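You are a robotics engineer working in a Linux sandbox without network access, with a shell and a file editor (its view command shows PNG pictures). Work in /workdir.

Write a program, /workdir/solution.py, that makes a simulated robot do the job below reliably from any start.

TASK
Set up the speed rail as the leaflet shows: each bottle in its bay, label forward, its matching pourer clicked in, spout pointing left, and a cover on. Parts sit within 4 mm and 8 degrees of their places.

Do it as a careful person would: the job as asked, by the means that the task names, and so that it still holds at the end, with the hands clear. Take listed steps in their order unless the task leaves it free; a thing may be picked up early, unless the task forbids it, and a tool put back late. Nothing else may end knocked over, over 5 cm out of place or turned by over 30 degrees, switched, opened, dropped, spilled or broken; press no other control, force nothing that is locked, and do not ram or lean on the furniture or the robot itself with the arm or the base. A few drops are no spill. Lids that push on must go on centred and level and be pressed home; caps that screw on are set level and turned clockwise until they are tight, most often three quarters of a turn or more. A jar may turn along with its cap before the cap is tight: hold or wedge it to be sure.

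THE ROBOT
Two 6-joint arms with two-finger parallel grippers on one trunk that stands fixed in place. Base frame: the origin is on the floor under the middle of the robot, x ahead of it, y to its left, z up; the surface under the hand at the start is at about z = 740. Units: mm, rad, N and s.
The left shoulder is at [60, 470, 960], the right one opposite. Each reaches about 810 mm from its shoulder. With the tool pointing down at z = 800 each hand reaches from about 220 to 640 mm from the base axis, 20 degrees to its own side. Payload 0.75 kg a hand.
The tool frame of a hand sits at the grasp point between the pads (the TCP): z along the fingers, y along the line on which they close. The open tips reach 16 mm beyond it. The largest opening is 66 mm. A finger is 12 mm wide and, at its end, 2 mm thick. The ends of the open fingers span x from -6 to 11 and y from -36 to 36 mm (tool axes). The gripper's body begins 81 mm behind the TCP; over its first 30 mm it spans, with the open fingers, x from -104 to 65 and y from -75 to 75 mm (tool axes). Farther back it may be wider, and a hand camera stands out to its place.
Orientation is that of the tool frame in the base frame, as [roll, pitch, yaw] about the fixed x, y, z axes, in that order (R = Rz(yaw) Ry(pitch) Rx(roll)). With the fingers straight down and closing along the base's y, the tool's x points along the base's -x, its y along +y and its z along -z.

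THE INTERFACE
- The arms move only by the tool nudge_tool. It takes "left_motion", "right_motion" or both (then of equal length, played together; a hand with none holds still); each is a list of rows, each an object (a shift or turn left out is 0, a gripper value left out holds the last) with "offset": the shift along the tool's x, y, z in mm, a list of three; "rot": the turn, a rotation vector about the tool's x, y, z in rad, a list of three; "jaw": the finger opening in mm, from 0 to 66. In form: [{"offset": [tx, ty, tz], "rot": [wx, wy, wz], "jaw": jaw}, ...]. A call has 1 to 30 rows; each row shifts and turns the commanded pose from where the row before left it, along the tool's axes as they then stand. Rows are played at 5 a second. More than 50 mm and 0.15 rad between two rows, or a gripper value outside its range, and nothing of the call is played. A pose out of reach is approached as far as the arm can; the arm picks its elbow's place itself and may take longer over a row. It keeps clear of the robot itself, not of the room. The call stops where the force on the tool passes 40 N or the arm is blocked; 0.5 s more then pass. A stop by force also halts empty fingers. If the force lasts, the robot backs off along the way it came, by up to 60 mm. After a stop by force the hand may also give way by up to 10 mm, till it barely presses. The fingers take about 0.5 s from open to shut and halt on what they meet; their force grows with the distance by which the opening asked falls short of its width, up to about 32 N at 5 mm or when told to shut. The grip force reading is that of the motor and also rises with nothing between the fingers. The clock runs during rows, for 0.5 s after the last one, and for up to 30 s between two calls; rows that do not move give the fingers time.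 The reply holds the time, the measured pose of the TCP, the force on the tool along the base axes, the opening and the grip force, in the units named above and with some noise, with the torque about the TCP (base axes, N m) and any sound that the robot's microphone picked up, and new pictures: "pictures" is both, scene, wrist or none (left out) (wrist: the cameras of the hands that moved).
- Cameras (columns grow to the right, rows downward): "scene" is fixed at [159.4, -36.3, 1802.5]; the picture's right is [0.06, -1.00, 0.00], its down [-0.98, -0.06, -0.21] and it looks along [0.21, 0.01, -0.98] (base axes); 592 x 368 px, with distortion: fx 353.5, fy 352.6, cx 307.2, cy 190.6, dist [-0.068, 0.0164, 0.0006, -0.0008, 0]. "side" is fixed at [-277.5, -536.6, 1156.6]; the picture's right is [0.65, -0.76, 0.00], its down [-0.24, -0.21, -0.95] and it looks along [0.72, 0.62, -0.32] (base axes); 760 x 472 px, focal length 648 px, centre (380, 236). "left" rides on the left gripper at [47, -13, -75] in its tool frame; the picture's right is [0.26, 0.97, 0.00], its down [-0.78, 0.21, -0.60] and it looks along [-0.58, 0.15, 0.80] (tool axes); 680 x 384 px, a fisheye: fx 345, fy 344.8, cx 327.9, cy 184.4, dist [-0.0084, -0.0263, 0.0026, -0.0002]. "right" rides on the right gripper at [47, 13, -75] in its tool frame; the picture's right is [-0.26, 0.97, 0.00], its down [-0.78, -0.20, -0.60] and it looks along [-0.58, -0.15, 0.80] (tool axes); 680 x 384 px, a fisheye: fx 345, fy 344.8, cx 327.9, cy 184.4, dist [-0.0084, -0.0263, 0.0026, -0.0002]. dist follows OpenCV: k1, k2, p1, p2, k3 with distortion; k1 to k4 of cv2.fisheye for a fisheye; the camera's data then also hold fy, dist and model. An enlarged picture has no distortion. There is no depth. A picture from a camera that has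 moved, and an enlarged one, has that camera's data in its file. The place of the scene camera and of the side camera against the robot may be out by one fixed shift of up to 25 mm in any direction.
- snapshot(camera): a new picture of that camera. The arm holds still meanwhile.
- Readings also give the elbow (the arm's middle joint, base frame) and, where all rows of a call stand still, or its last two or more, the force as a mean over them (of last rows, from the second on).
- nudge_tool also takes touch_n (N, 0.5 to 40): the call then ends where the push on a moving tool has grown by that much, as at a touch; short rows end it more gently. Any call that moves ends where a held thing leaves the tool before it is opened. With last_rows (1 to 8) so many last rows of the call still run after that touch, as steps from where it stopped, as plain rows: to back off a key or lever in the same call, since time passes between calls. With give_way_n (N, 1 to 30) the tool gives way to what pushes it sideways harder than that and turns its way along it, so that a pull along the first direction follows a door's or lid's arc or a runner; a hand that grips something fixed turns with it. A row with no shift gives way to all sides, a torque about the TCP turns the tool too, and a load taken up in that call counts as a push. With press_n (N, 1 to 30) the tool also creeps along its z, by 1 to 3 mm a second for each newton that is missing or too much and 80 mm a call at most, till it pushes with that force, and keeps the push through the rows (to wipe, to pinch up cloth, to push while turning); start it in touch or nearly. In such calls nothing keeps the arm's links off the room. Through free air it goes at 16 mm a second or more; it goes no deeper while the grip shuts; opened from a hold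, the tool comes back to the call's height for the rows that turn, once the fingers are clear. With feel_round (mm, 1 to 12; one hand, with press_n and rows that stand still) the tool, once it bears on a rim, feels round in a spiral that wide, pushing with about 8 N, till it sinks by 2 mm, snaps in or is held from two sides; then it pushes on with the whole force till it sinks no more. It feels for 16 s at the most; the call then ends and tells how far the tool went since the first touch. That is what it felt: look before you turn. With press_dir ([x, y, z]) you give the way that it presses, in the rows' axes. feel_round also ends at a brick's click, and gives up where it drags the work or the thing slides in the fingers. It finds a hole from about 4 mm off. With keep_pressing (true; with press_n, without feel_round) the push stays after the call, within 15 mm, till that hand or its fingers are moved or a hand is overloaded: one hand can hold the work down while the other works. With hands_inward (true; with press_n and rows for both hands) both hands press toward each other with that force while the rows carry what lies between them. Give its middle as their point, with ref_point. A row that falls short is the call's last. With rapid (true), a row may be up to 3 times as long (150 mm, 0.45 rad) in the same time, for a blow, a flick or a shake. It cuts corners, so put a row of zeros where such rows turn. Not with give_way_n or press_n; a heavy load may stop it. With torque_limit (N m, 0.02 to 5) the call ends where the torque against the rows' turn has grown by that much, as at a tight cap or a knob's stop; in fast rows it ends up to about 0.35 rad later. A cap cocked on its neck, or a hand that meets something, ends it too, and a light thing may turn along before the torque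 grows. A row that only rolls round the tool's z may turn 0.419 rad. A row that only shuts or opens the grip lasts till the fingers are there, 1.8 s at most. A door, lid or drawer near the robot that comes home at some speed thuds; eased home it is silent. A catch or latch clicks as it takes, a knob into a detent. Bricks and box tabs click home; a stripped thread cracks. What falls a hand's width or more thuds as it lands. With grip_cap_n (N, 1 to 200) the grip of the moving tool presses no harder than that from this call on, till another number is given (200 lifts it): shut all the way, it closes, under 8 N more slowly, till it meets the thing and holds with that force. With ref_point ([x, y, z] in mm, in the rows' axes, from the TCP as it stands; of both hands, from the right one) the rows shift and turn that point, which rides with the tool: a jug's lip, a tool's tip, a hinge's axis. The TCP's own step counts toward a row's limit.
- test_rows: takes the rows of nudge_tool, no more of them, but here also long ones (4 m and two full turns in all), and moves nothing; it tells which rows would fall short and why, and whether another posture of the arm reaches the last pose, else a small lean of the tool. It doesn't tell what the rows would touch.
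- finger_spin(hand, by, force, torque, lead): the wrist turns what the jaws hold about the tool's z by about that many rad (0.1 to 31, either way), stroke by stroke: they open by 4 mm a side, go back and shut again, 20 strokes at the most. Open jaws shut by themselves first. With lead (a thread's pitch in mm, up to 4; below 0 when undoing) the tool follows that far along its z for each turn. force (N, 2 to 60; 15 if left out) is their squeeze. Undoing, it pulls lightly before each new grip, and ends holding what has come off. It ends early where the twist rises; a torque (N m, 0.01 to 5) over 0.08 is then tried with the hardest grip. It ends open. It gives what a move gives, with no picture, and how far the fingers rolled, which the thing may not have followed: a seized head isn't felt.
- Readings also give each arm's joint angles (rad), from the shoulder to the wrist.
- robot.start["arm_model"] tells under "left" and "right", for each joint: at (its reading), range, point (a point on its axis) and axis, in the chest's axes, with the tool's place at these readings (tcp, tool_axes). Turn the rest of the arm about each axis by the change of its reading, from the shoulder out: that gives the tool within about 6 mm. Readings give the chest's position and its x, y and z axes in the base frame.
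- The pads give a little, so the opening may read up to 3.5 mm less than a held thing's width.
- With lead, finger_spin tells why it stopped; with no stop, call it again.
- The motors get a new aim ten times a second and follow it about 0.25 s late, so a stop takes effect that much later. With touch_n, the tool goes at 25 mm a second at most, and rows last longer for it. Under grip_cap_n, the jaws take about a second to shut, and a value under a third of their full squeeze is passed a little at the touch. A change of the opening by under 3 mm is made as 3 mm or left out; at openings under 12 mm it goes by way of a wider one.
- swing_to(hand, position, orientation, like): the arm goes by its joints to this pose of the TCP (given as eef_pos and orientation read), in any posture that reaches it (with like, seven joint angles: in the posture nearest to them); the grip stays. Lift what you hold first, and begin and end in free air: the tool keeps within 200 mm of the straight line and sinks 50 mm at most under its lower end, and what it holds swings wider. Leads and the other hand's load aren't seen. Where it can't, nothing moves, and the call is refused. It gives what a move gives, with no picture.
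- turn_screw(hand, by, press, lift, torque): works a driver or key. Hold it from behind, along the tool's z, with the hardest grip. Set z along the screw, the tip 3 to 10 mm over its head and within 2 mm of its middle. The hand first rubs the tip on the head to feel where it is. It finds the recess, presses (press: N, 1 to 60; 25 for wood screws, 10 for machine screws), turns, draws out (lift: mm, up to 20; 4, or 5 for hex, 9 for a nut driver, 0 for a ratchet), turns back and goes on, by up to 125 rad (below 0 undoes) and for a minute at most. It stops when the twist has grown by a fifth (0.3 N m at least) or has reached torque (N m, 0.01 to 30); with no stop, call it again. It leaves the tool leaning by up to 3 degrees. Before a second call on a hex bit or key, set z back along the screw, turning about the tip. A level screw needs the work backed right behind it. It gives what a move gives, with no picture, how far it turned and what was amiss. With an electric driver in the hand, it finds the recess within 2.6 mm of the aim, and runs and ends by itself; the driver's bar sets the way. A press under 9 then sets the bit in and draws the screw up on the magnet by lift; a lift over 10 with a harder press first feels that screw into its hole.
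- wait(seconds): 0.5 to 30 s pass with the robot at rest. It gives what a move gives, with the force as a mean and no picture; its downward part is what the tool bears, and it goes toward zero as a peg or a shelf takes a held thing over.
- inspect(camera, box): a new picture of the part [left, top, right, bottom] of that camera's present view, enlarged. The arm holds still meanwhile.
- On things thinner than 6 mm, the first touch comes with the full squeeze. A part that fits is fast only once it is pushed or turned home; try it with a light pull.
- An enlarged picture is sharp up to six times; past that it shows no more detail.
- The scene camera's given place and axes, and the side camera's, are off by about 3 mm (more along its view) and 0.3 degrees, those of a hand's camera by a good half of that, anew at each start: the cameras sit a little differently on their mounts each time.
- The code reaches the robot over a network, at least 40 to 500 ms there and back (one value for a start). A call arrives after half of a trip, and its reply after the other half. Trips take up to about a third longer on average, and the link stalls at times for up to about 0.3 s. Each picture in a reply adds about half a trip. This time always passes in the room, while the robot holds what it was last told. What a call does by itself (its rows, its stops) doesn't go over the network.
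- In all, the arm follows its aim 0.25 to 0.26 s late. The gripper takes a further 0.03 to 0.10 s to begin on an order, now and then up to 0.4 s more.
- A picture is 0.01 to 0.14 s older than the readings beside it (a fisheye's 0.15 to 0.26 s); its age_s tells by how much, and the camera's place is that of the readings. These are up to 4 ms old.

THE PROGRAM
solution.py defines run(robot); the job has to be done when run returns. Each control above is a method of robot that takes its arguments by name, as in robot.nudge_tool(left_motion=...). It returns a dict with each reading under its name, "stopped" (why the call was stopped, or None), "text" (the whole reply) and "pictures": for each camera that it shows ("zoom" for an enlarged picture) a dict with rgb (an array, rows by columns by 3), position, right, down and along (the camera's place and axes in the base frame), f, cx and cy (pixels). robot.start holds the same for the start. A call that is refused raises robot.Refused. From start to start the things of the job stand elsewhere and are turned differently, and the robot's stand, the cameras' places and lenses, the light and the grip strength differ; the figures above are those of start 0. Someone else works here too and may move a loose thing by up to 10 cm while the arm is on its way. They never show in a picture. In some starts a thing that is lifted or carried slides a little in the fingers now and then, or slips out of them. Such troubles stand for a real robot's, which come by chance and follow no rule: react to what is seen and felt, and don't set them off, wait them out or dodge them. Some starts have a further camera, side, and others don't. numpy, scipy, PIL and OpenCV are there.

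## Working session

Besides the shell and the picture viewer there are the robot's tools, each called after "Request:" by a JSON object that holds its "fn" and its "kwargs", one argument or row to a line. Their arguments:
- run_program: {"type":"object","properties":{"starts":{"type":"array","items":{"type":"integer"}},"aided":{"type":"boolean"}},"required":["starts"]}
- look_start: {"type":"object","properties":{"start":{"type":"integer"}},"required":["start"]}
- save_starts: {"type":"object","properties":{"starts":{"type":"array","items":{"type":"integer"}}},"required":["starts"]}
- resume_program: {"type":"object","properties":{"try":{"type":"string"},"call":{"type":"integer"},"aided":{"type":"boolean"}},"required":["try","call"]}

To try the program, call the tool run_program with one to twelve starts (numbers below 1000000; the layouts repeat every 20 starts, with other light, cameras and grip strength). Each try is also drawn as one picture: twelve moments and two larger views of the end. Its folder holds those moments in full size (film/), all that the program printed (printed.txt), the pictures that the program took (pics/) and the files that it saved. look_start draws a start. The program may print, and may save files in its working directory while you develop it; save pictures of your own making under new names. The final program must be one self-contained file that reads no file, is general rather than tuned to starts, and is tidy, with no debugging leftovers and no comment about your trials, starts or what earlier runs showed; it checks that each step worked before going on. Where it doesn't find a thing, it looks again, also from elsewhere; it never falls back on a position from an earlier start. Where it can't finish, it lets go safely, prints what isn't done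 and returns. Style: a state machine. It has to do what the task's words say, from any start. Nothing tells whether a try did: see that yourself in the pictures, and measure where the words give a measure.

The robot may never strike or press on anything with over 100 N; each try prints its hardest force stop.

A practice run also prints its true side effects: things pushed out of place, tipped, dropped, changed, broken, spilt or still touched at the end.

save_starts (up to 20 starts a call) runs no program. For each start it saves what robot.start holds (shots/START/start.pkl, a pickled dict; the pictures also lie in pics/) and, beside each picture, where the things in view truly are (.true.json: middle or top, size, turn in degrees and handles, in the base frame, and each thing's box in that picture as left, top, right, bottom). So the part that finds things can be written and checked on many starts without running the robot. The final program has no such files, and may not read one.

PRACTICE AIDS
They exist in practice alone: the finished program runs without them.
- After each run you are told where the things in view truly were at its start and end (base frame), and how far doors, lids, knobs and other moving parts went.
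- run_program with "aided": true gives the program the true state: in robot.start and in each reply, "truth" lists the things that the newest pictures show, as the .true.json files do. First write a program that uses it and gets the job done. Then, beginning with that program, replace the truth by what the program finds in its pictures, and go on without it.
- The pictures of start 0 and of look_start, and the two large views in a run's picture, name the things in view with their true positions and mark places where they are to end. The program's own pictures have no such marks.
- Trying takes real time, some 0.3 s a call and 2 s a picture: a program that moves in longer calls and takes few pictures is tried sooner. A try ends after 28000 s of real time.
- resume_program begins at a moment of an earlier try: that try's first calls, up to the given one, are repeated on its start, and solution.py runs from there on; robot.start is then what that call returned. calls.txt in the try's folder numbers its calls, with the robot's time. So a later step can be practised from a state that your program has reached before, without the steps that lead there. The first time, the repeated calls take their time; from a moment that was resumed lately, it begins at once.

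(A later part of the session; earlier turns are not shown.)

View /workdir/dev/a.png

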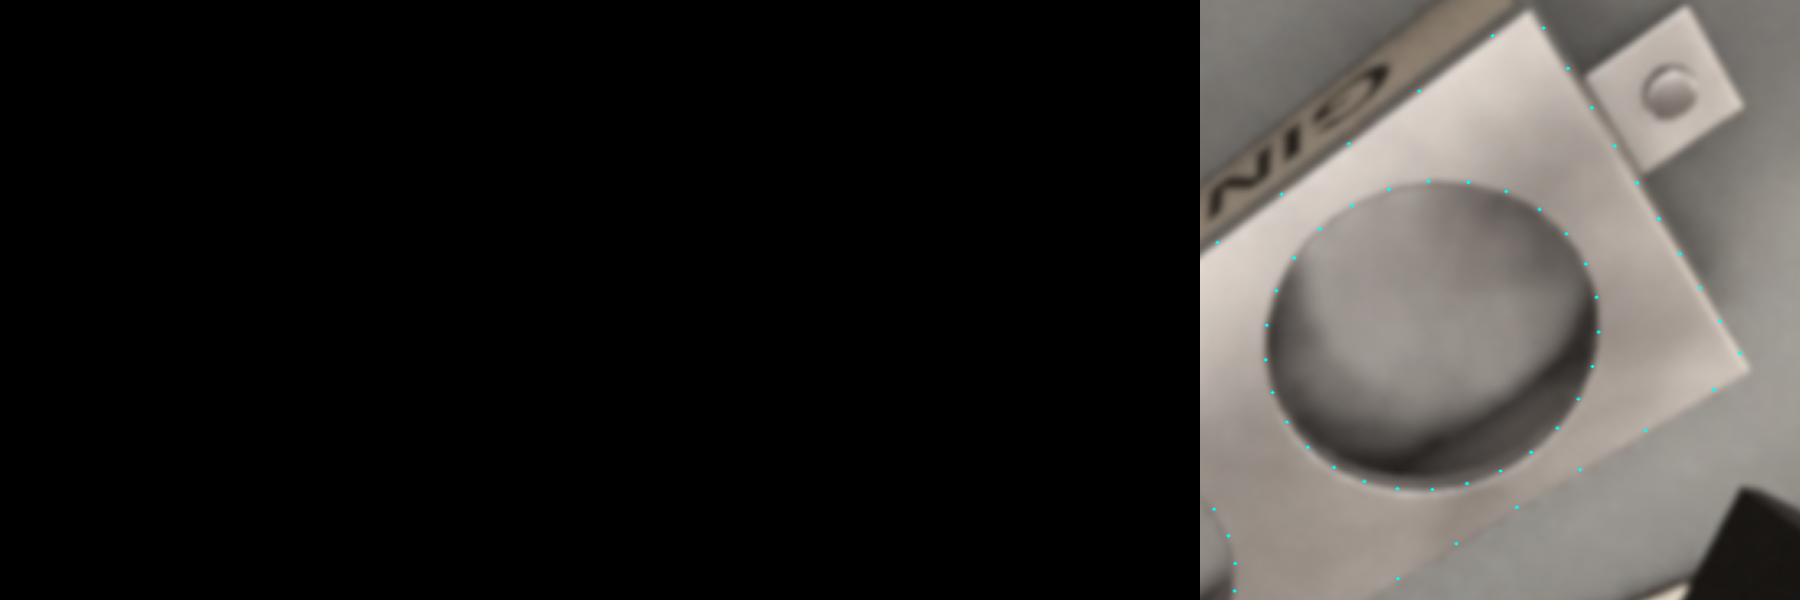

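```bash
cd /workdir; ls; ls src dev runs | head -120; wc -l src/*.py; cat src/10_geometry.py src/20_vision.py
```

```text
dev
pics
runs
shots
solution.py
src
start0
dev:
a.png
arm0.py
b.png
base.py
cal_004_start0.pkl
cal_004_start4.pkl
e1.py
e10.py
e11.py
e2.py
e3.py
e4.py
e5.py
e6.py
e7.py
e8.py
e9.py
fit1.py
fit2.py
leaf.py
leafT.png
lib.py
mk.sh
plot.py
pnp.py
rec.py
t.py
v.py

runs:
002_start2
003_start0
004_start0
004_start4
005_start0
006_start0
007_start0
008_start0
009_start0
010_start0
010_start4
011_start0
012_start0
012_start1
012_start2
012_start3
012_start4
012_start5
012_start6
012_start7
012_start8
012_start9
013_start0
013_start4
013_start5
014_start0
014_start4
014_start5

src:
10_geometry.py
20_vision.py
25_parts.py
30_arm.py
35_calibration.py
   88 src/10_geometry.py
  208 src/20_vision.py
   20 src/25_parts.py
  220 src/30_arm.py
  102 src/35_calibration.py
  638 total
import itertools
import math

import cv2
import numpy as np
from scipy.optimize import linear_sum_assignment
from scipy.spatial.transform import Rotation

rad = math.radians
UP = np.array([0.0, 0.0, 1.0])


# ------------------------------------------------------------------ geometry

def turn(vector):
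    """Rotation matrix of a rotation vector."""
    return cv2.Rodrigues(np.asarray(vector, float))[0]


def turn_vector(matrix):
    return Rotation.from_matrix(matrix).as_rotvec()


def about_y(angle):
    c, s = math.cos(angle), math.sin(angle)
    return np.array([[c, 0, s], [0, 1, 0], [-s, 0, c]])


def about_z(angle):
    c, s = math.cos(angle), math.sin(angle)
    return np.array([[c, -s, 0], [s, c, 0], [0, 0, 1]])


def wrap(angle):
    return (angle + math.pi) % math.tau - math.pi


def norm(vectors):
    return np.linalg.norm(vectors, axis=-1)


def unit(vectors):
    return vectors / np.maximum(norm(vectors), 1e-9)[..., None]


def radial(angles):
    """Level unit vectors at these headings."""
    return np.stack([np.cos(angles), np.sin(angles), np.zeros_like(angles)], -1)


class Pose:
    """A place p and axes R (as columns)."""

    def __init__(self, p=(0, 0, 0), R=np.eye(3)):
        self.p = np.array(p, float)
        self.R = R

    def __call__(self, points):
        return np.asarray(points, float) @ self.R.T + self.p

    def __matmul__(self, other):
        return Pose(self(other.p), self.R @ other.R)

    def inverse(self):
        return Pose(-self.R.T @ self.p, self.R.T)

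    def shifted(self, by):
        return Pose(self.p + by, self.R)

    def varied(self, twist):
        """Shifted by twist[:3] and turned about its own place by twist[3:], in the outer axes."""
        return Pose(self.p + twist[:3], turn(twist[3:]) @ self.R)

    def since(self, other):
        """The twist that leads from the other pose to this one."""
        return np.r_[self.p - other.p, turn_vector(self.R @ other.R.T)]

    @property
    def heading(self):
        return math.atan2(self.R[1, 0] - self.R[0, 1], self.R[0, 0] + self.R[1, 1])

    @property
    def tilt(self):
        return math.acos(min(1.0, self.R[2, 2]))


def upright(p, heading=0.0):
    return Pose(p, about_z(heading))


# -------------------------------------------------------------------- vision

class Outline:
    """Edges of a part as samples in its own frame.

    A sample has a point and a tangent; `bulge` moves it sideways as the camera sees it (the
    outline of something round); it shows only where `facing` points at the camera; `shade`
    is +1 where it gets brighter across the edge, -1 where darker and 0 where that is open.
    """

    def __init__(self):
        self.points, self.tangents, self.facing = (np.zeros((0, 3)) for _ in range(3))
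        self.bulge, self.shade = np.zeros(0), np.zeros(0)
        self.tags = np.zeros(0, str)

    def add(self, tag, points, tangents, bulge=0.0, facing=(0, 0, 0), shade=0):
        n = len(points)
        self.points = np.r_[self.points, points]
        self.tangents = np.r_[self.tangents, np.broadcast_to(unit(tangents), (n, 3))]
        self.facing = np.r_[self.facing, np.broadcast_to(facing, (n, 3))]
        self.bulge = np.r_[self.bulge, np.broadcast_to(bulge, n)]
        self.shade = np.r_[self.shade, np.full(n, shade)]
        self.tags = np.r_[self.tags, np.full(n, tag)]
        return self

    def ring(self, tag, radius, z, n=36, facing=(0, 0), span=math.pi, centre=(0, 0), **more):
        """A level circle or arc; facing gives the outward and the upward part."""
        angles = ((np.arange(n) + 0.5) / n * 2 - 1) * span
        out = radial(angles)
        return self.add(tag, radius * out + [*centre, z], radial(angles + math.pi / 2),
                        facing=facing[0] * out + facing[1] * UP, **more)

    def line(self, tag, a, b, n=8, **more):
        a, b = np.array(a, float), np.array(b, float)
        return self.add(tag, a + np.outer((np.arange(n) + 0.5) / n, b - a), b - a, **more)

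    def tube(self, tag, a, b, radius_a, radius_b, n=8, shade=0):
        """Both flanks of a round rod."""
        radii = radius_a + (np.arange(n) + 0.5) / n * (radius_b - radius_a)
        self.line(tag, a, b, n, bulge=radii, shade=shade)
        return self.line(tag, b, a, n, bulge=radii[::-1], shade=shade)

    def only(self, *tags):
        part = Outline()
        keep = np.isin(self.tags, tags)
        for name, values in vars(self).items():
            setattr(part, name, values[keep])
        return part


class View:
    """An enlarged (so distortion-free) picture with the pose of its camera."""

    BINS = 8

    def __init__(self, picture, correction=Pose()):
        self.image = cv2.GaussianBlur(picture["rgb"].astype(np.float32), (0, 0), 0.9)
        self.size = np.array(self.image.shape[1::-1])
        self.focal = picture["f"]
        self.centre = np.array([picture["cx"], picture["cy"]]) - 0.5
        axes = np.array([picture["right"], picture["down"], picture["along"]], float).T
        self.given = Pose(picture["position"], Rotation.from_matrix(axes).as_matrix())
        self.camera = correction @ self.given
        self.free = np.ones(self.image.shape[:2], np.uint8)
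        self.edge_maps = {}

    def project(self, points):
        local = (points - self.camera.p) @ self.camera.R
        return self.focal * local[..., :2] / np.maximum(local[..., 2:], 1.0) + self.centre

    def scale(self, point):
        """Pixels to the millimetre at a point."""
        return self.focal / max((point - self.camera.p) @ self.camera.R[:, 2], 30.0)

    def mask(self, points, margin=3):
        """Leave out what the hull of these points covers."""
        points = points[(points - self.camera.p) @ self.camera.R[:, 2] > 10]
        if len(points) > 2:
            hull = cv2.convexHull(self.project(points).round().astype(np.int32))
            cv2.fillConvexPoly(self.free, hull, 0)
            cv2.polylines(self.free, [hull], True, 0, round(2 * margin))

    def shows(self, pixels):
        inside = ((pixels > 2) & (pixels < self.size - 3)).all(-1)
        at = np.clip(pixels, 0, self.size - 1).astype(int)
        return inside & (self.free[at[..., 1], at[..., 0]] > 0)

    def sample(self, pixels):
        grid = pixels.reshape(len(pixels), -1, 2).astype(np.float32)
        colours = cv2.remap(self.image, grid, None, cv2.INTER_LINEAR, borderMode=cv2.BORDER_REPLICATE)
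        return colours.reshape(pixels.shape[:-1] + (3,))

    def edge_points(self, outline, pose):
        """Where the samples lie in the room, their normals in the picture, and which face us."""
        points, tangents = pose(outline.points), outline.tangents @ pose.R.T
        across = np.cross(points - self.camera.p, tangents)
        sine = np.clip(outline.bulge / np.maximum(norm(across), 1.0), -0.8, 0.8)
        points = points + unit(across) * (outline.bulge / np.sqrt(1 - sine ** 2))[:, None]
        sight = unit(points - self.camera.p)
        normals = unit(np.cross(sight, tangents) @ self.camera.R[:, :2])
        facing = ((outline.facing @ pose.R.T) * sight).sum(1) <= 0.0
        return points, normals, facing & (np.abs((sight * tangents).sum(1)) < 0.99)

    def trace(self, outline, pose):
        points, normals, facing = self.edge_points(outline, pose)
        pixels = self.project(points)
        return pixels, normals, facing & self.shows(pixels)

    def edges(self, pixels, normals, reach, shade):
        """The edges met across each sample: their distances in pixels and strengths (0 to 1)."""
        steps = np.arange(-math.ceil(reach) - 2, math.ceil(reach) + 3.0)
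        lines = pixels[:, None] + steps[:, None] * normals[:, None]
        along = 1.5 * normals[:, None, ::-1] * [1, -1]
        before, middle, after = (self.sample(lines + k * along) for k in (-1, 0, 1))
        profile = (before + middle + after) / 3
        slope = (profile[:, 2:] - profile[:, :-2]) / 2
        size = norm(slope)
        low, peak, high = size[:, :-2], size[:, 1:-1], size[:, 2:]
        askew = norm(after - before)[:, 2:-2] / 3
        found = (peak > low) & (peak >= high) & (peak > 1.5 * askew) & self.shows(lines[:, 2:-2])
        found &= slope[:, 1:-1].sum(-1) * shade[:, None] >= 0
        where = steps[2:-2] + np.clip((high - low) / np.maximum(4 * peak - 2 * low - 2 * high, 1e-6), -0.5, 0.5)
        return where, found * peak ** 2 / (peak ** 2 + 3.0 ** 2)

    def edge_map(self, slack):
        """For each direction, how far an edge within `slack` pixels stands out from its surroundings."""
        slack = max(1, round(slack))
        if slack not in self.edge_maps:
            gx, gy = (cv2.Sobel(self.image, -1, *order) / 8 for order in ((1, 0), (0, 1)))
            xx, xy, yy = (gx * gx).sum(2), (gx * gy).sum(2), (gy * gy).sum(2)
            disc = cv2.getStructuringElement(cv2.MORPH_ELLIPSE, (2 * slack + 1,) * 2)
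            maps = []
            for angle in np.arange(self.BINS) * math.pi / self.BINS:
                c, s = math.cos(angle), math.sin(angle)
                power = c * c * xx + 2 * c * s * xy + s * s * yy
                layer = cv2.dilate((power / (xx + yy + 1e-3)) ** 4 * power / (power + 3.0 ** 2), disc)
                layer = cv2.GaussianBlur(layer, (0, 0), slack / 2)
                maps.append(layer - cv2.blur(layer, (12 * slack + 1,) * 2))
            self.edge_maps[slack] = np.array(maps)
        return self.edge_maps[slack]


def search(view, outline, pose, shifts, step):
    """How well the outline matches at each of these shifts of the pose, which lie `step` mm apart."""
    maps = view.edge_map(0.6 * step * view.scale(pose.p + shifts.mean(0)))
    scores = np.zeros(len(shifts))
    blocks = np.unique(np.round(shifts / 50), axis=0, return_inverse=True)[1].ravel()
    for block in range(blocks.max() + 1):
        these = shifts[blocks == block]
        middle = these.mean(0)
        points, normals, facing = view.edge_points(outline, pose.shifted(middle))
        bins = np.round(np.arctan2(normals[facing, 1], normals[facing, 0]) / math.pi * view.BINS).astype(int)
        pixels = view.project(points[facing] + (these - middle)[:, None])
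        at = np.clip(pixels + 0.5, 0, view.size - 1).astype(int)
        shown = view.shows(pixels)
        total = (maps[bins % view.BINS, at[..., 1], at[..., 0]] * shown).sum(1)
        scores[blocks == block] = total / np.maximum(shown.sum(1), 0.7 * facing.sum() + 1)
    return scores


def level_grid(reach, step):
    ticks = np.arange(-round(reach / step), round(reach / step) + 1) * step
    grid = np.array([(x, y, 0.0) for x in ticks for y in ticks])
    return grid[norm(grid) <= reach + 0.5 * step]


class Match:
    """An outline fitted to a picture: its pose, how firmly that is fixed, and which samples met an edge."""

    def __init__(self, pose, firmness, tags, met):
        self.pose, self.firmness, self.tags, self.met = pose, firmness, tags, met

    def support(self, *tags):
        met = self.met[np.isin(self.tags, tags)] if tags else self.met
        return met.sum() / max(len(met), 5)


def fit(view, outline, pose, spread, reach=3.0, expected=None):
    """Fit the outline to the edges within `reach` mm.

    `spread` is the doubt about the expected pose, as six standard deviations or a covariance.
    """
    expected = expected or pose
    spread = np.asarray(spread, float)
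    prior = np.linalg.inv(spread) if spread.ndim == 2 else np.diag(spread ** -2.0)
    probes = np.diag([0.1] * 3 + [0.001] * 3)
    scale = view.scale(pose.p)
    finest = max(0.8, 0.22 * scale)
    widths = np.geomspace(max(reach * scale / 2, finest), finest, 4)
    for width in [*widths, finest]:
        pixels, normals, shown = view.trace(outline, pose)
        if shown.sum() < 6:
            return Match(pose, np.zeros((6, 6)), outline.tags[:0], np.zeros(0))
        slopes = np.array([((view.trace(outline, pose.varied(probe))[0] - pixels) * normals).sum(1) / probe.sum()
                           for probe in probes]).T[shown]
        where, strength = view.edges(pixels[shown], normals[shown], 3 * width, outline.shade[shown])
        twist, off = np.zeros(6), pose.since(expected)
        for _ in range(6):
            weights = strength * np.exp(-0.5 * ((where - (slopes @ twist)[:, None]) / width) ** 2)
            total = weights.sum(1)
            met = total / (total + 0.15)
            aims = (weights * where).sum(1) / np.maximum(total, 1e-9)
            weighted = slopes.T * met / width ** 2
            twist = np.linalg.solve(weighted @ slopes + prior, weighted @ aims - prior @ off)
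        pose = pose.varied(twist)
    return Match(pose, weighted @ slopes, outline.tags[shown], np.minimum(total, 1.0))
```

```bash
cd /workdir; cat src/25_parts.py src/30_arm.py src/35_calibration.py
```

```text
# --------------------------------------------------------------------- parts

TABLE = 740.0
RAIL_TOP, BAY_FLOOR, BAY_PITCH = 783.0, 744.0, 85.0


def rail_outline():
    """The rail's top plate, from its middle."""
    outline = Outline()
    for bay in range(-2, 3):
        outline.ring("hole", 31.0, 0, 28, centre=(0, BAY_PITCH * bay))
    corners = [(40, -215, 0), (40, 215, 0), (-40, 215, 0), (-40, -215, 0)]
    for k, count in enumerate((30, 10, 30, 10)):
        outline.line("side" if count > 10 else "end", corners[k], corners[(k + 1) % 4], count)
    return outline


RAIL = rail_outline()


# ---------------------------------------------------------------------- arms

UPPER_ARM = np.array([59.55, 0.0, 300.0])
FOREARM, HAND = 300.0, 199.7
JOINT_RANGE = np.array([[-3.054, 3.054], [-1.815, 1.221], [0.035, 3.107],
                        [-3.054, 3.054], [-1.832, 2.199], [-3.054, 3.054]])
JOINT_STIFFNESS = np.array([43.0, 265.0, 227.0, 10.4, 37.0, 10.4])   # N m / rad
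OPEN = 66


class Trouble(Exception):
    """A step did not work."""


class Blocked(Trouble):
    """The arm stopped short."""


def tool_axes(heading, lean):
    """Fingers down and leaning towards the heading, with the camera on the near side."""
    return about_z(heading) @ about_y(-lean) @ np.diag([-1.0, 1.0, -1.0])


def stance(pose):
    """Heading and lean of a tool pose."""
    heading = math.atan2(-pose.R[0, 1], pose.R[1, 1])
    return heading, math.atan2(pose.R[:, 2] @ radial(heading), -pose.R[2, 2])


def between(a, b, share):
    return a.varied(share * b.since(a))


def finger_points(opening):
    """Points on the two fingers, in the tool's frame."""
    points = []
    for z in (15.5, 10, 4, -3, -10, -18, -26, -34, -42, -50, -60, -72):
        back, front, inner, outer = (np.interp(z, (-72, -50, -30, 15.5), edge) for edge in (
            (-15, -25, -18, -2), (24, 32, 25, 8), (4.5, 4.5, 3, 0), (26, 26, 20, 2)))
        for x in np.linspace(back, front, 2 + int((front - back) / 9)):
            points += [(x, inner, z), (x, (inner + outer) / 2, z), (x, outer, z)]
    points = np.array(points) + [0, opening / 2, 0]
    return points, points * [1, -1, 1]


def zoom_box(centre, half, size):
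    """A box of these half sides round the centre, pushed inside a picture of this size."""
    half = np.floor(half * min(1.0, *(size / 2 / half)))
    centre = np.clip(np.round(centre), half, size - half)
    return [int(value) for value in (*(centre - half), *(centre + half))]


class Arm:
    """One arm: its kinematics, the errors of its readings and camera, and its moves."""

    def __init__(self, robot, name):
        self.robot, self.name = robot, name
        self.side = 1 if name == "left" else -1
        self.shoulder = np.array([60.0, 470.0 * self.side, 960.0])
        self.errors = np.zeros(12)   # six joint offsets, then a twist of the camera's mount
        self.lag = np.zeros(6)       # added to the joints' aims against friction and sag
        self.take(robot.start)
        self.aim = self.reading
        self.lens = robot.start["pictures"][name]
        axes = np.array([self.lens[key] for key in ("right", "down", "along")]).T
        self.mount = self.reading.inverse() @ Pose(self.lens["position"], axes)

    # kinematics

    def chain(self, q):
        """The tool's pose, and a point on each joint's axis with that axis."""
        spin = -self.side
        waist = about_z(spin * q[0])
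        upper = waist @ about_y(q[1])
        fore = upper @ about_y(q[2])
        rolled = fore @ about_z(spin * q[3])
        bent = rolled @ about_y(q[4])
        elbow = self.shoulder + upper @ UPPER_ARM
        wrist = elbow + FOREARM * fore[:, 2]
        points = np.array([self.shoulder, self.shoulder, elbow, wrist, wrist, wrist])
        axes = np.array([spin * UP, waist[:, 1], waist[:, 1], spin * fore[:, 2], rolled[:, 1], spin * bent[:, 2]])
        return Pose(wrist + HAND * bent[:, 2], bent @ about_z(spin * q[5])), points, axes

    def jacobian(self, q, point):
        _, points, axes = self.chain(q)
        return np.r_[np.cross(axes, point - points).T, axes.T]

    def solve(self, pose):
        """The joint angles for a tool pose, or None."""
        x, y, z = pose.p - HAND * pose.R[:, 2] - self.shoulder
        upper, kink = math.hypot(*UPPER_ARM), math.atan2(UPPER_ARM[0], UPPER_ARM[2])
        cosine = (x * x + y * y + z * z - upper ** 2 - FOREARM ** 2) / (2 * upper * FOREARM)
        if abs(cosine) > 1:
            return None
        waist, elbow = math.atan2(y, x), math.acos(cosine)
        fore = math.atan2(math.hypot(x, y), z) - math.atan2(FOREARM * math.sin(elbow), upper + FOREARM * cosine) + elbow
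        wrist = (about_z(waist) @ about_y(fore)).T @ pose.R
        spin = -self.side
        return np.array([spin * waist, fore - elbow - kink, elbow + kink, spin * math.atan2(wrist[1, 2], wrist[0, 2]),
                         math.acos(max(-1.0, min(1.0, wrist[2, 2]))), spin * math.atan2(wrist[2, 1], -wrist[2, 0])])

    def leeway(self, q):
        """How far (rad) the joints stay from their ends, a straight elbow and a straight wrist."""
        if q is None:
            return -1.0
        read = q - self.errors[:6]
        return min((read - JOINT_RANGE[:, 0]).min(), (JOINT_RANGE[:, 1] - read).min(),
                   read[2] - 0.35, read[4] - 0.15, 1.8 - abs(read[3]))

    def camera(self, q, errors):
        """Where the camera truly is at the joint readings q."""
        return self.chain(q + errors[:6])[0] @ self.mount.varied(errors[6:])

    # readings

    def take(self, reply):
        read = {key[len(self.name) + 1:]: value for key, value in reply.items() if key.startswith(self.name + "_")}
        self.reading = Pose(read["eef_pos"], Rotation.from_euler("xyz", read["orientation"]).as_matrix())
        self.force = np.array(read["contact_force"])
        self.opening, self.squeeze = read["gripper_width"], read["grasp_force"]
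        self.text = reply["text"]
        q = np.delete(read["joint angles"], 2)
        weights = np.array([1, 1, 1, 200, 200, 200])   # the pose reads finer than the angles do
        system = np.r_[self.jacobian(q, self.reading.p) * weights[:, None], 100 * np.eye(6)]
        misfit = np.r_[self.reading.since(self.chain(q)[0]) * weights, np.zeros(6)]
        self.q_read = q + np.linalg.lstsq(system, misfit, rcond=None)[0]

    @property
    def q(self):
        return self.q_read + self.errors[:6]

    @property
    def pose(self):
        return self.chain(self.q)[0]

    def look(self, point, radius):
        """An enlarged picture of a ball round the point, with the fingers masked."""
        camera = self.camera(self.q_read, self.errors)
        x, y, z = local = camera.inverse()(point)
        pixel = self.lens["f"] * math.atan2(math.hypot(x, y), z) * unit(local[:2]) + [self.lens["cx"], self.lens["cy"]]
        half = max(40.0, self.lens["f"] * math.atan2(radius, norm(local)))
        box = zoom_box(pixel, np.full(2, half), np.array(self.lens["rgb"].shape[1::-1]))
        picture = self.robot.inspect(camera=self.name, box=box)["pictures"]["zoom"]
        view = View(picture, camera @ (self.chain(self.q_read)[0] @ self.mount).inverse())
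        for finger in finger_points(self.opening):
            view.mask(self.pose(finger), 1.5 * view.scale(self.pose.p))
        return view

    # moves

    def order(self, pose, push=None):
        """The pose to ask for so that the tool gets to this one, and pushes there with this force."""
        q = self.solve(pose)
        if q is None:
            raise Blocked("out of reach")
        if push is not None:
            force, point = push
            q = q + force @ self.jacobian(q, point)[:3] / 1000 / JOINT_STIFFNESS
        return self.chain(q - self.errors[:6] + self.lag)[0]

    def rows(self, orders):
        """Rows from the present aim through the orders, and the aim after each."""
        rows, aims, aim = [], [], self.aim
        for order in orders:
            step = order.since(aim)
            count = max(1, math.ceil(max(norm(step[:3]) / 48, norm(step[3:]) / 0.145)))
            for _ in range(count):
                rows.append({"offset": (step[:3] / count @ aim.R).tolist(), "rot": (step[3:] / count @ aim.R).tolist()})
                aim = aim.varied(step / count)
                aims.append(aim)
        return rows, aims

    def send(self, rows, aim, **options):
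        reply = self.robot.nudge_tool(**{self.name + "_motion": rows}, **options)
        self.take(reply)
        self.aim = aim
        if reply["stopped"] or "out of reach" in self.text:
            self.aim, self.lag = self.reading, np.zeros(6)
            raise Blocked(reply["stopped"] or "the arm fell short")

    def follow(self, poses, jaw=None, push=None, **options):
        """Move through the tool poses, a row for each."""
        rows, aims = self.rows([self.order(pose, push) for pose in poses])
        if jaw is not None:
            rows[0]["jaw"] = jaw
        for first in range(0, len(rows), 30):
            self.send(rows[first:first + 30], aims[first:first + 30][-1], **options)

    def glide(self, goal, step=10.0, start=None, **options):
        """Move straight to the goal at about `step` mm a row."""
        start = start or self.pose
        way = goal.since(start)
        count = max(1, math.ceil(max(norm(way[:3]), 300 * norm(way[3:])) / step))
        self.follow([between(start, goal, (k + 1) / count) for k in range(count)], **options)

    def learn_lag(self, goal, gain=1.0):
        self.lag = np.clip(self.lag + gain * (self.solve(goal) - self.q), -0.035, 0.035)

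    def settle(self, goal, within=1.0, tries=4):
        """Work off what friction leaves between the tool and the goal."""
        for _ in range(tries):
            if norm((self.pose.p - goal.p) * [1, 1, 0.5]) < within:
                return
            self.learn_lag(goal, 0.8)
            self.follow([goal])

    def rest(self, rows=1):
        self.send([{}] * rows, self.aim)

    def grip(self, opening, force=200):
        self.send([{"jaw": opening}, {}, {}], self.aim, grip_cap_n=force)

    def swing(self, order):
        """Go by the joints to a pose as the arm reads it; this also makes the aim known exactly."""
        q = self.solve(order)
        self.take(self.robot.swing_to(hand=self.name, position=order.p.tolist(), like=np.insert(q, 2, 0).tolist(),
                                      orientation=Rotation.from_matrix(order.R).as_euler("xyz").tolist()))
        self.aim, self.lag = order, np.zeros(6)


# --------------------------------------------------------------- calibration

def best_places(scores, grid, count, apart):
    """Indices of the highest scores that lie well apart."""
    scores, chosen = scores.copy(), []
    for _ in range(count):
        chosen.append(int(scores.argmax()))
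        scores[norm(grid - grid[chosen[-1]]) < apart] = -1
    return chosen


def find(view, outline, pose, reach, step, spread, turns=(0.0,), tries=3):
    """Search the picture within reach of the pose, fit at the likeliest places and keep the best."""
    grid = level_grid(reach, step)
    poses = [pose.varied([0, 0, 0, 0, 0, angle]) for angle in turns]
    scores = np.array([search(view, outline, each, grid, step) for each in poses])
    matches = [fit(view, outline, poses[scores[:, k].argmax()].shifted(grid[k]), spread, 1.5 * step)
               for k in best_places(scores.max(0), grid, tries, 2.5 * step)]
    return max(matches, key=lambda match: match.met.sum())


class Calibration:
    """Finds the joint offsets, the cameras' errors and the rail's place from pictures of the rail."""

    ARM_DOUBT = [0.012] * 3 + [0.07] * 3 + [1.8] * 3 + [0.003] * 3
    DOUBT = np.array([15, 15, 0.05] + [12] * 3 + [0.005] * 3 + 2 * ARM_DOUBT)
    LOOSE = [30, 30, 30, 0.08, 0.08, 0.08]

    def __init__(self, arms, scene_view, rail):
        self.arms, self.first_rail = arms, upright([*rail.p[:2], RAIL_TOP], rail.heading)
        self.errors = np.zeros(len(self.DOUBT))   # rail, scene camera, each arm
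        self.sightings = [(None, None, scene_view)]
        self.readings = [self.read(self.sightings[0], fit(scene_view, RAIL, rail, self.LOOSE))]
        self.solve()

    def rail(self, errors=None):
        x, y, angle = (self.errors if errors is None else errors)[:3]
        return self.first_rail.varied(np.array([x, y, 0, 0, 0, angle]))

    def scene_correction(self, errors=None):
        pivot = Pose(self.first_rail.p)
        return pivot.varied((self.errors if errors is None else errors)[3:9]) @ pivot.inverse()

    def share(self, arm, errors):
        return errors[9:21] if arm is self.arms[0] else errors[21:]

    def camera(self, sighting, errors):
        arm, q, view = sighting
        if arm is None:
            return self.scene_correction(errors) @ view.given
        return arm.camera(q, self.share(arm, errors)) @ (arm.chain(q)[0] @ arm.mount).inverse() @ view.given

    def read(self, sighting, match):
        """The camera as seen from the rail, with the weight that this measurement deserves."""
        camera = sighting[2].camera
        seen = match.pose.inverse() @ camera
        lever = np.eye(6)
        lever[:3, 3:] = np.cross(np.eye(3), camera.p - match.pose.p).T
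        axes = np.kron(np.eye(2), match.pose.R.T) @ lever
        doubt = axes @ np.linalg.inv(match.firmness + 1e-6 * np.eye(6)) @ axes.T
        return seen, np.linalg.inv(np.linalg.cholesky(doubt + np.diag([0.2] * 3 + [0.0006] * 3) ** 2))

    def misfits(self, errors):
        from_rail = self.rail(errors).inverse()
        return np.array([weight @ (from_rail @ self.camera(sighting, errors)).since(seen)
                         for sighting, (seen, weight) in zip(self.sightings, self.readings)])

    def solve(self):
        trust = np.ones(len(self.sightings))
        for _ in range(5):
            misfits = self.misfits(self.errors)
            slopes = np.array([((self.misfits(self.errors + 1e-4 * probe) - misfits) * trust[:, None]).ravel() / 1e-4
                               for probe in np.diag(self.DOUBT)]).T
            system = slopes.T @ slopes + np.eye(len(self.DOUBT))
            pull = slopes.T @ (misfits * trust[:, None]).ravel() + self.errors / self.DOUBT
            self.errors = self.errors - self.DOUBT * np.linalg.solve(system, pull)
            trust = 1 / np.sqrt(1 + (norm(self.misfits(self.errors)) / 5) ** 2)
        for arm in self.arms:
            arm.errors = self.share(arm, self.errors).copy()

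    def add(self, arm, view):
        """Take in a hand's picture of the rail, if the rail can be made out in it."""
        turns = np.radians([0] if self.count(arm) > 1 else [-6, -3, 0, 3, 6])
        match = find(view, RAIL, self.rail(), 35 if self.count(arm) else 70, 5, self.LOOSE, turns)
        if match.support("hole") > 0.5 and match.support() > 0.55 and match.met.sum() > 40:
            self.sightings.append((arm, arm.q_read, view))
            self.readings.append(self.read(self.sightings[-1], match))
            self.solve()
        return match

    def refine(self):
        for k, sighting in enumerate(self.sightings):
            sighting[2].camera = self.camera(sighting, self.errors)
            self.readings[k] = self.read(sighting, fit(sighting[2], RAIL, self.rail(), self.LOOSE, 1.5))
        self.solve()

    def count(self, arm):
        """How many of this arm's pictures agree with the result."""
        agree = norm(self.misfits(self.errors)) < 8
        return sum(ok for ok, sighting in zip(agree, self.sightings) if sighting[0] is arm)
```

```bash
cd /workdir; cat dev/lib.py dev/rec.py dev/mk.sh dev/e11.py
```

```text
import glob, pickle, json, sys
sys.path.insert(0,'/workdir/dev')
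import base as B
from plot import grid, plot
for _f in sorted(glob.glob('/workdir/src/[0-9]*.py')): exec(compile(open(_f).read(),_f,'exec'))
np.set_printoptions(precision=2, suppress=True, linewidth=200)
def draw(view,outline,pose,im=None,S=1,col=(0,255,255)):
    if im is None: im=cv2.resize(np.clip(view.image,0,255).astype(np.uint8),None,fx=S,fy=S,interpolation=cv2.INTER_CUBIC)
    px,n,ok=view.trace(outline,pose)
    for p in px[ok]: cv2.circle(im,tuple(((p+.5)*S*8-4).astype(int).tolist()),8,col,-1,cv2.LINE_AA,3)
    return im
def crop(view,im,P,half,size=400,S=1):
    u,v=(view.project(np.array(P,float))+.5)*S; h=half*view.scale(np.array(P,float))*S
    M=np.array([[size/2/h,0,size/2-u*size/2/h],[0,size/2/h,size/2-v*size/2/h]])
    return cv2.warpAffine(im,M,(size,size),flags=cv2.INTER_CUBIC)
def shapefit(make,dims,obs,reach=(2,1,.5,.3,.3,.3),sd=None):
    """obs: list of (view,pose,spread); fits dims and poses together"""
    names=list(dims); x=np.array([dims[k] for k in names],float); x0=x.copy(); poses=[o[1] for o in obs]; n=len(x)
    sd=np.array([(sd or {}).get(k,2.) for k in names])
    for w in reach:
        H=np.zeros((n+6*len(obs),)*2); g=np.zeros(len(H)); H[:n,:n]=np.diag(sd**-2.); g[:n]=(x0-x)/sd**2
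        O=make(**dict(zip(names,x))); Os=[make(**dict(zip(names,x+.01*e))) for e in np.eye(n)]; mets=[]
        for i,(v,p0,sp) in enumerate(obs):
            p=poses[i]; px,nn,ok=v.trace(O,p); width=max(w*v.scale(p.p)/1.5,.7)
            J=np.zeros((len(px),len(H)))
            for k,o in enumerate(Os): J[:,k]=((v.trace(o,p)[0]-px)*nn).sum(1)/.01
            for k,e in enumerate(np.diag([.1]*3+[.001]*3)): J[:,n+6*i+k]=((v.trace(O,p.varied(e))[0]-px)*nn).sum(1)/e.sum()
            J=J[ok]; wh,st=v.edges(px[ok],nn[ok],3*width,O.shade[ok]); W=st*np.exp(-.5*(wh/width)**2); t=W.sum(1); m=t/(t+.15); a=(W*wh).sum(1)/np.maximum(t,1e-9)
            H+=(J.T*m)@J/width**2; g+=(J.T*m)@a/width**2
            s=slice(n+6*i,n+6*i+6); H[s,s]+=np.diag(np.array(sp)**-2.); g[s]-=p.since(p0)/np.array(sp)**2
            mets.append({k:round(float(np.minimum(t,1)[O.tags[ok]==k].mean()),2) for k in dict.fromkeys(O.tags[ok].tolist())})
        d=np.linalg.solve(H,g); x=x+d[:n]; poses=[p.varied(d[n+6*i:n+6*i+6]) for i,p in enumerate(poses)]
    return dict(zip(names,x.round(2).tolist())),poses,mets
def oldlog(run): return pickle.load(open(f'/workdir/runs/{run}/log.pkl','rb'))
class Stub:
    def __init__(s,start): s.start=start; s.next=None
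    def inspect(s,**k): return s.next


import pickle, time
class Rec:
    """dev: logs every call"""
    def __init__(s, robot):
        s._r=robot; s.start=robot.start; s.Refused=robot.Refused; s.log=[]; s.f=open('out.txt','w'); s.tag=''; s.extra=[]
    def __getattr__(s,name):
        def call(**k):
            o=getattr(s._r,name)(**k); s.last=o
            s.log.append((name,s.tag,k,o)); return o
        return call
    def say(s,*a): print(*a,file=s.f,flush=True)
    def save(s): pickle.dump((s.start,s.log,s.extra),open('log.pkl','wb'))
np.set_printoptions(precision=2, suppress=True, linewidth=200)
#!/bin/bash
cd /workdir; cat src/[0-9]*.py dev/rec.py "$@" > solution.py
def scene_look(robot,point,radius):
    pic=robot.start['pictures']['scene']; size=np.array(pic['rgb'].shape[1::-1]); v=View(pic)
    px=v.project(np.array(point,float)); h=radius*v.scale(np.array(point,float))
    return View(robot.inspect(camera='scene',box=zoom_box(px,h*size/size[1],size))['pictures']['zoom'])
def viewpoint(arm,point,heading,lean,dist,pitch=rad(14)):
    R=tool_axes(heading,lean); d=arm.mount.R@[0,-math.sin(pitch),math.cos(pitch)]
    return Pose(point-R@(arm.mount.p+dist*d),R)
def run(robot):
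    robot=Rec(robot); arms=[Arm(robot,n) for n in ('left','right')]
    try:
        def park(a):
            a.glide(Pose([330,a.side*330,1120],tool_axes(0,0)),40); a.swing(Pose([170,a.side*700,1120],tool_axes(a.side*1.1,0)))
        for a in arms: park(a); robot.say(a.pose.since(a.aim))
        v=scene_look(robot,[520,20,783],330); g=level_grid(220,6); best=(0,)
        for a in range(-10,11,2):
            sc=search(v,RAIL,upright([520,20,783],rad(a)),g,6); i=sc.argmax()
            if sc[i]>best[0]: best=(sc[i],upright(g[i]+[520,20,783],rad(a)))
        v=scene_look(robot,best[1].p,230); m=fit(v,RAIL,best[1],[20,20,20,.006,.006,.05],10); rail=m.pose; robot.say('rail',rail.p,best[0],m.support())
        for a in arms:
            a.swing(Pose([330,a.side*330,1120],tool_axes(0,0)))
            for (y,h,l) in ((130,0,0),(130,-50,5),(0,-70,20),(-100,-50,25),(-60,-10,20),(60,30,15),(150,45,0),(150,-10,28),(100,-95,10)):
                P=rail([0,a.side*y,0]); goal=viewpoint(a,P,rad(h*a.side),rad(l),300); lw=a.leeway(a.solve(goal))
                robot.say(a.name,y,h,l,goal.p,round(lw,2))
                if lw<0.03: continue
                a.glide(goal,35); a.rest(); robot.tag='rail'; v=a.look(P,300); robot.extra.append((a.name,a.q_read,len(robot.log)-1,a.opening)); robot.tag=''
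            park(a)
    finally: robot.save()
```

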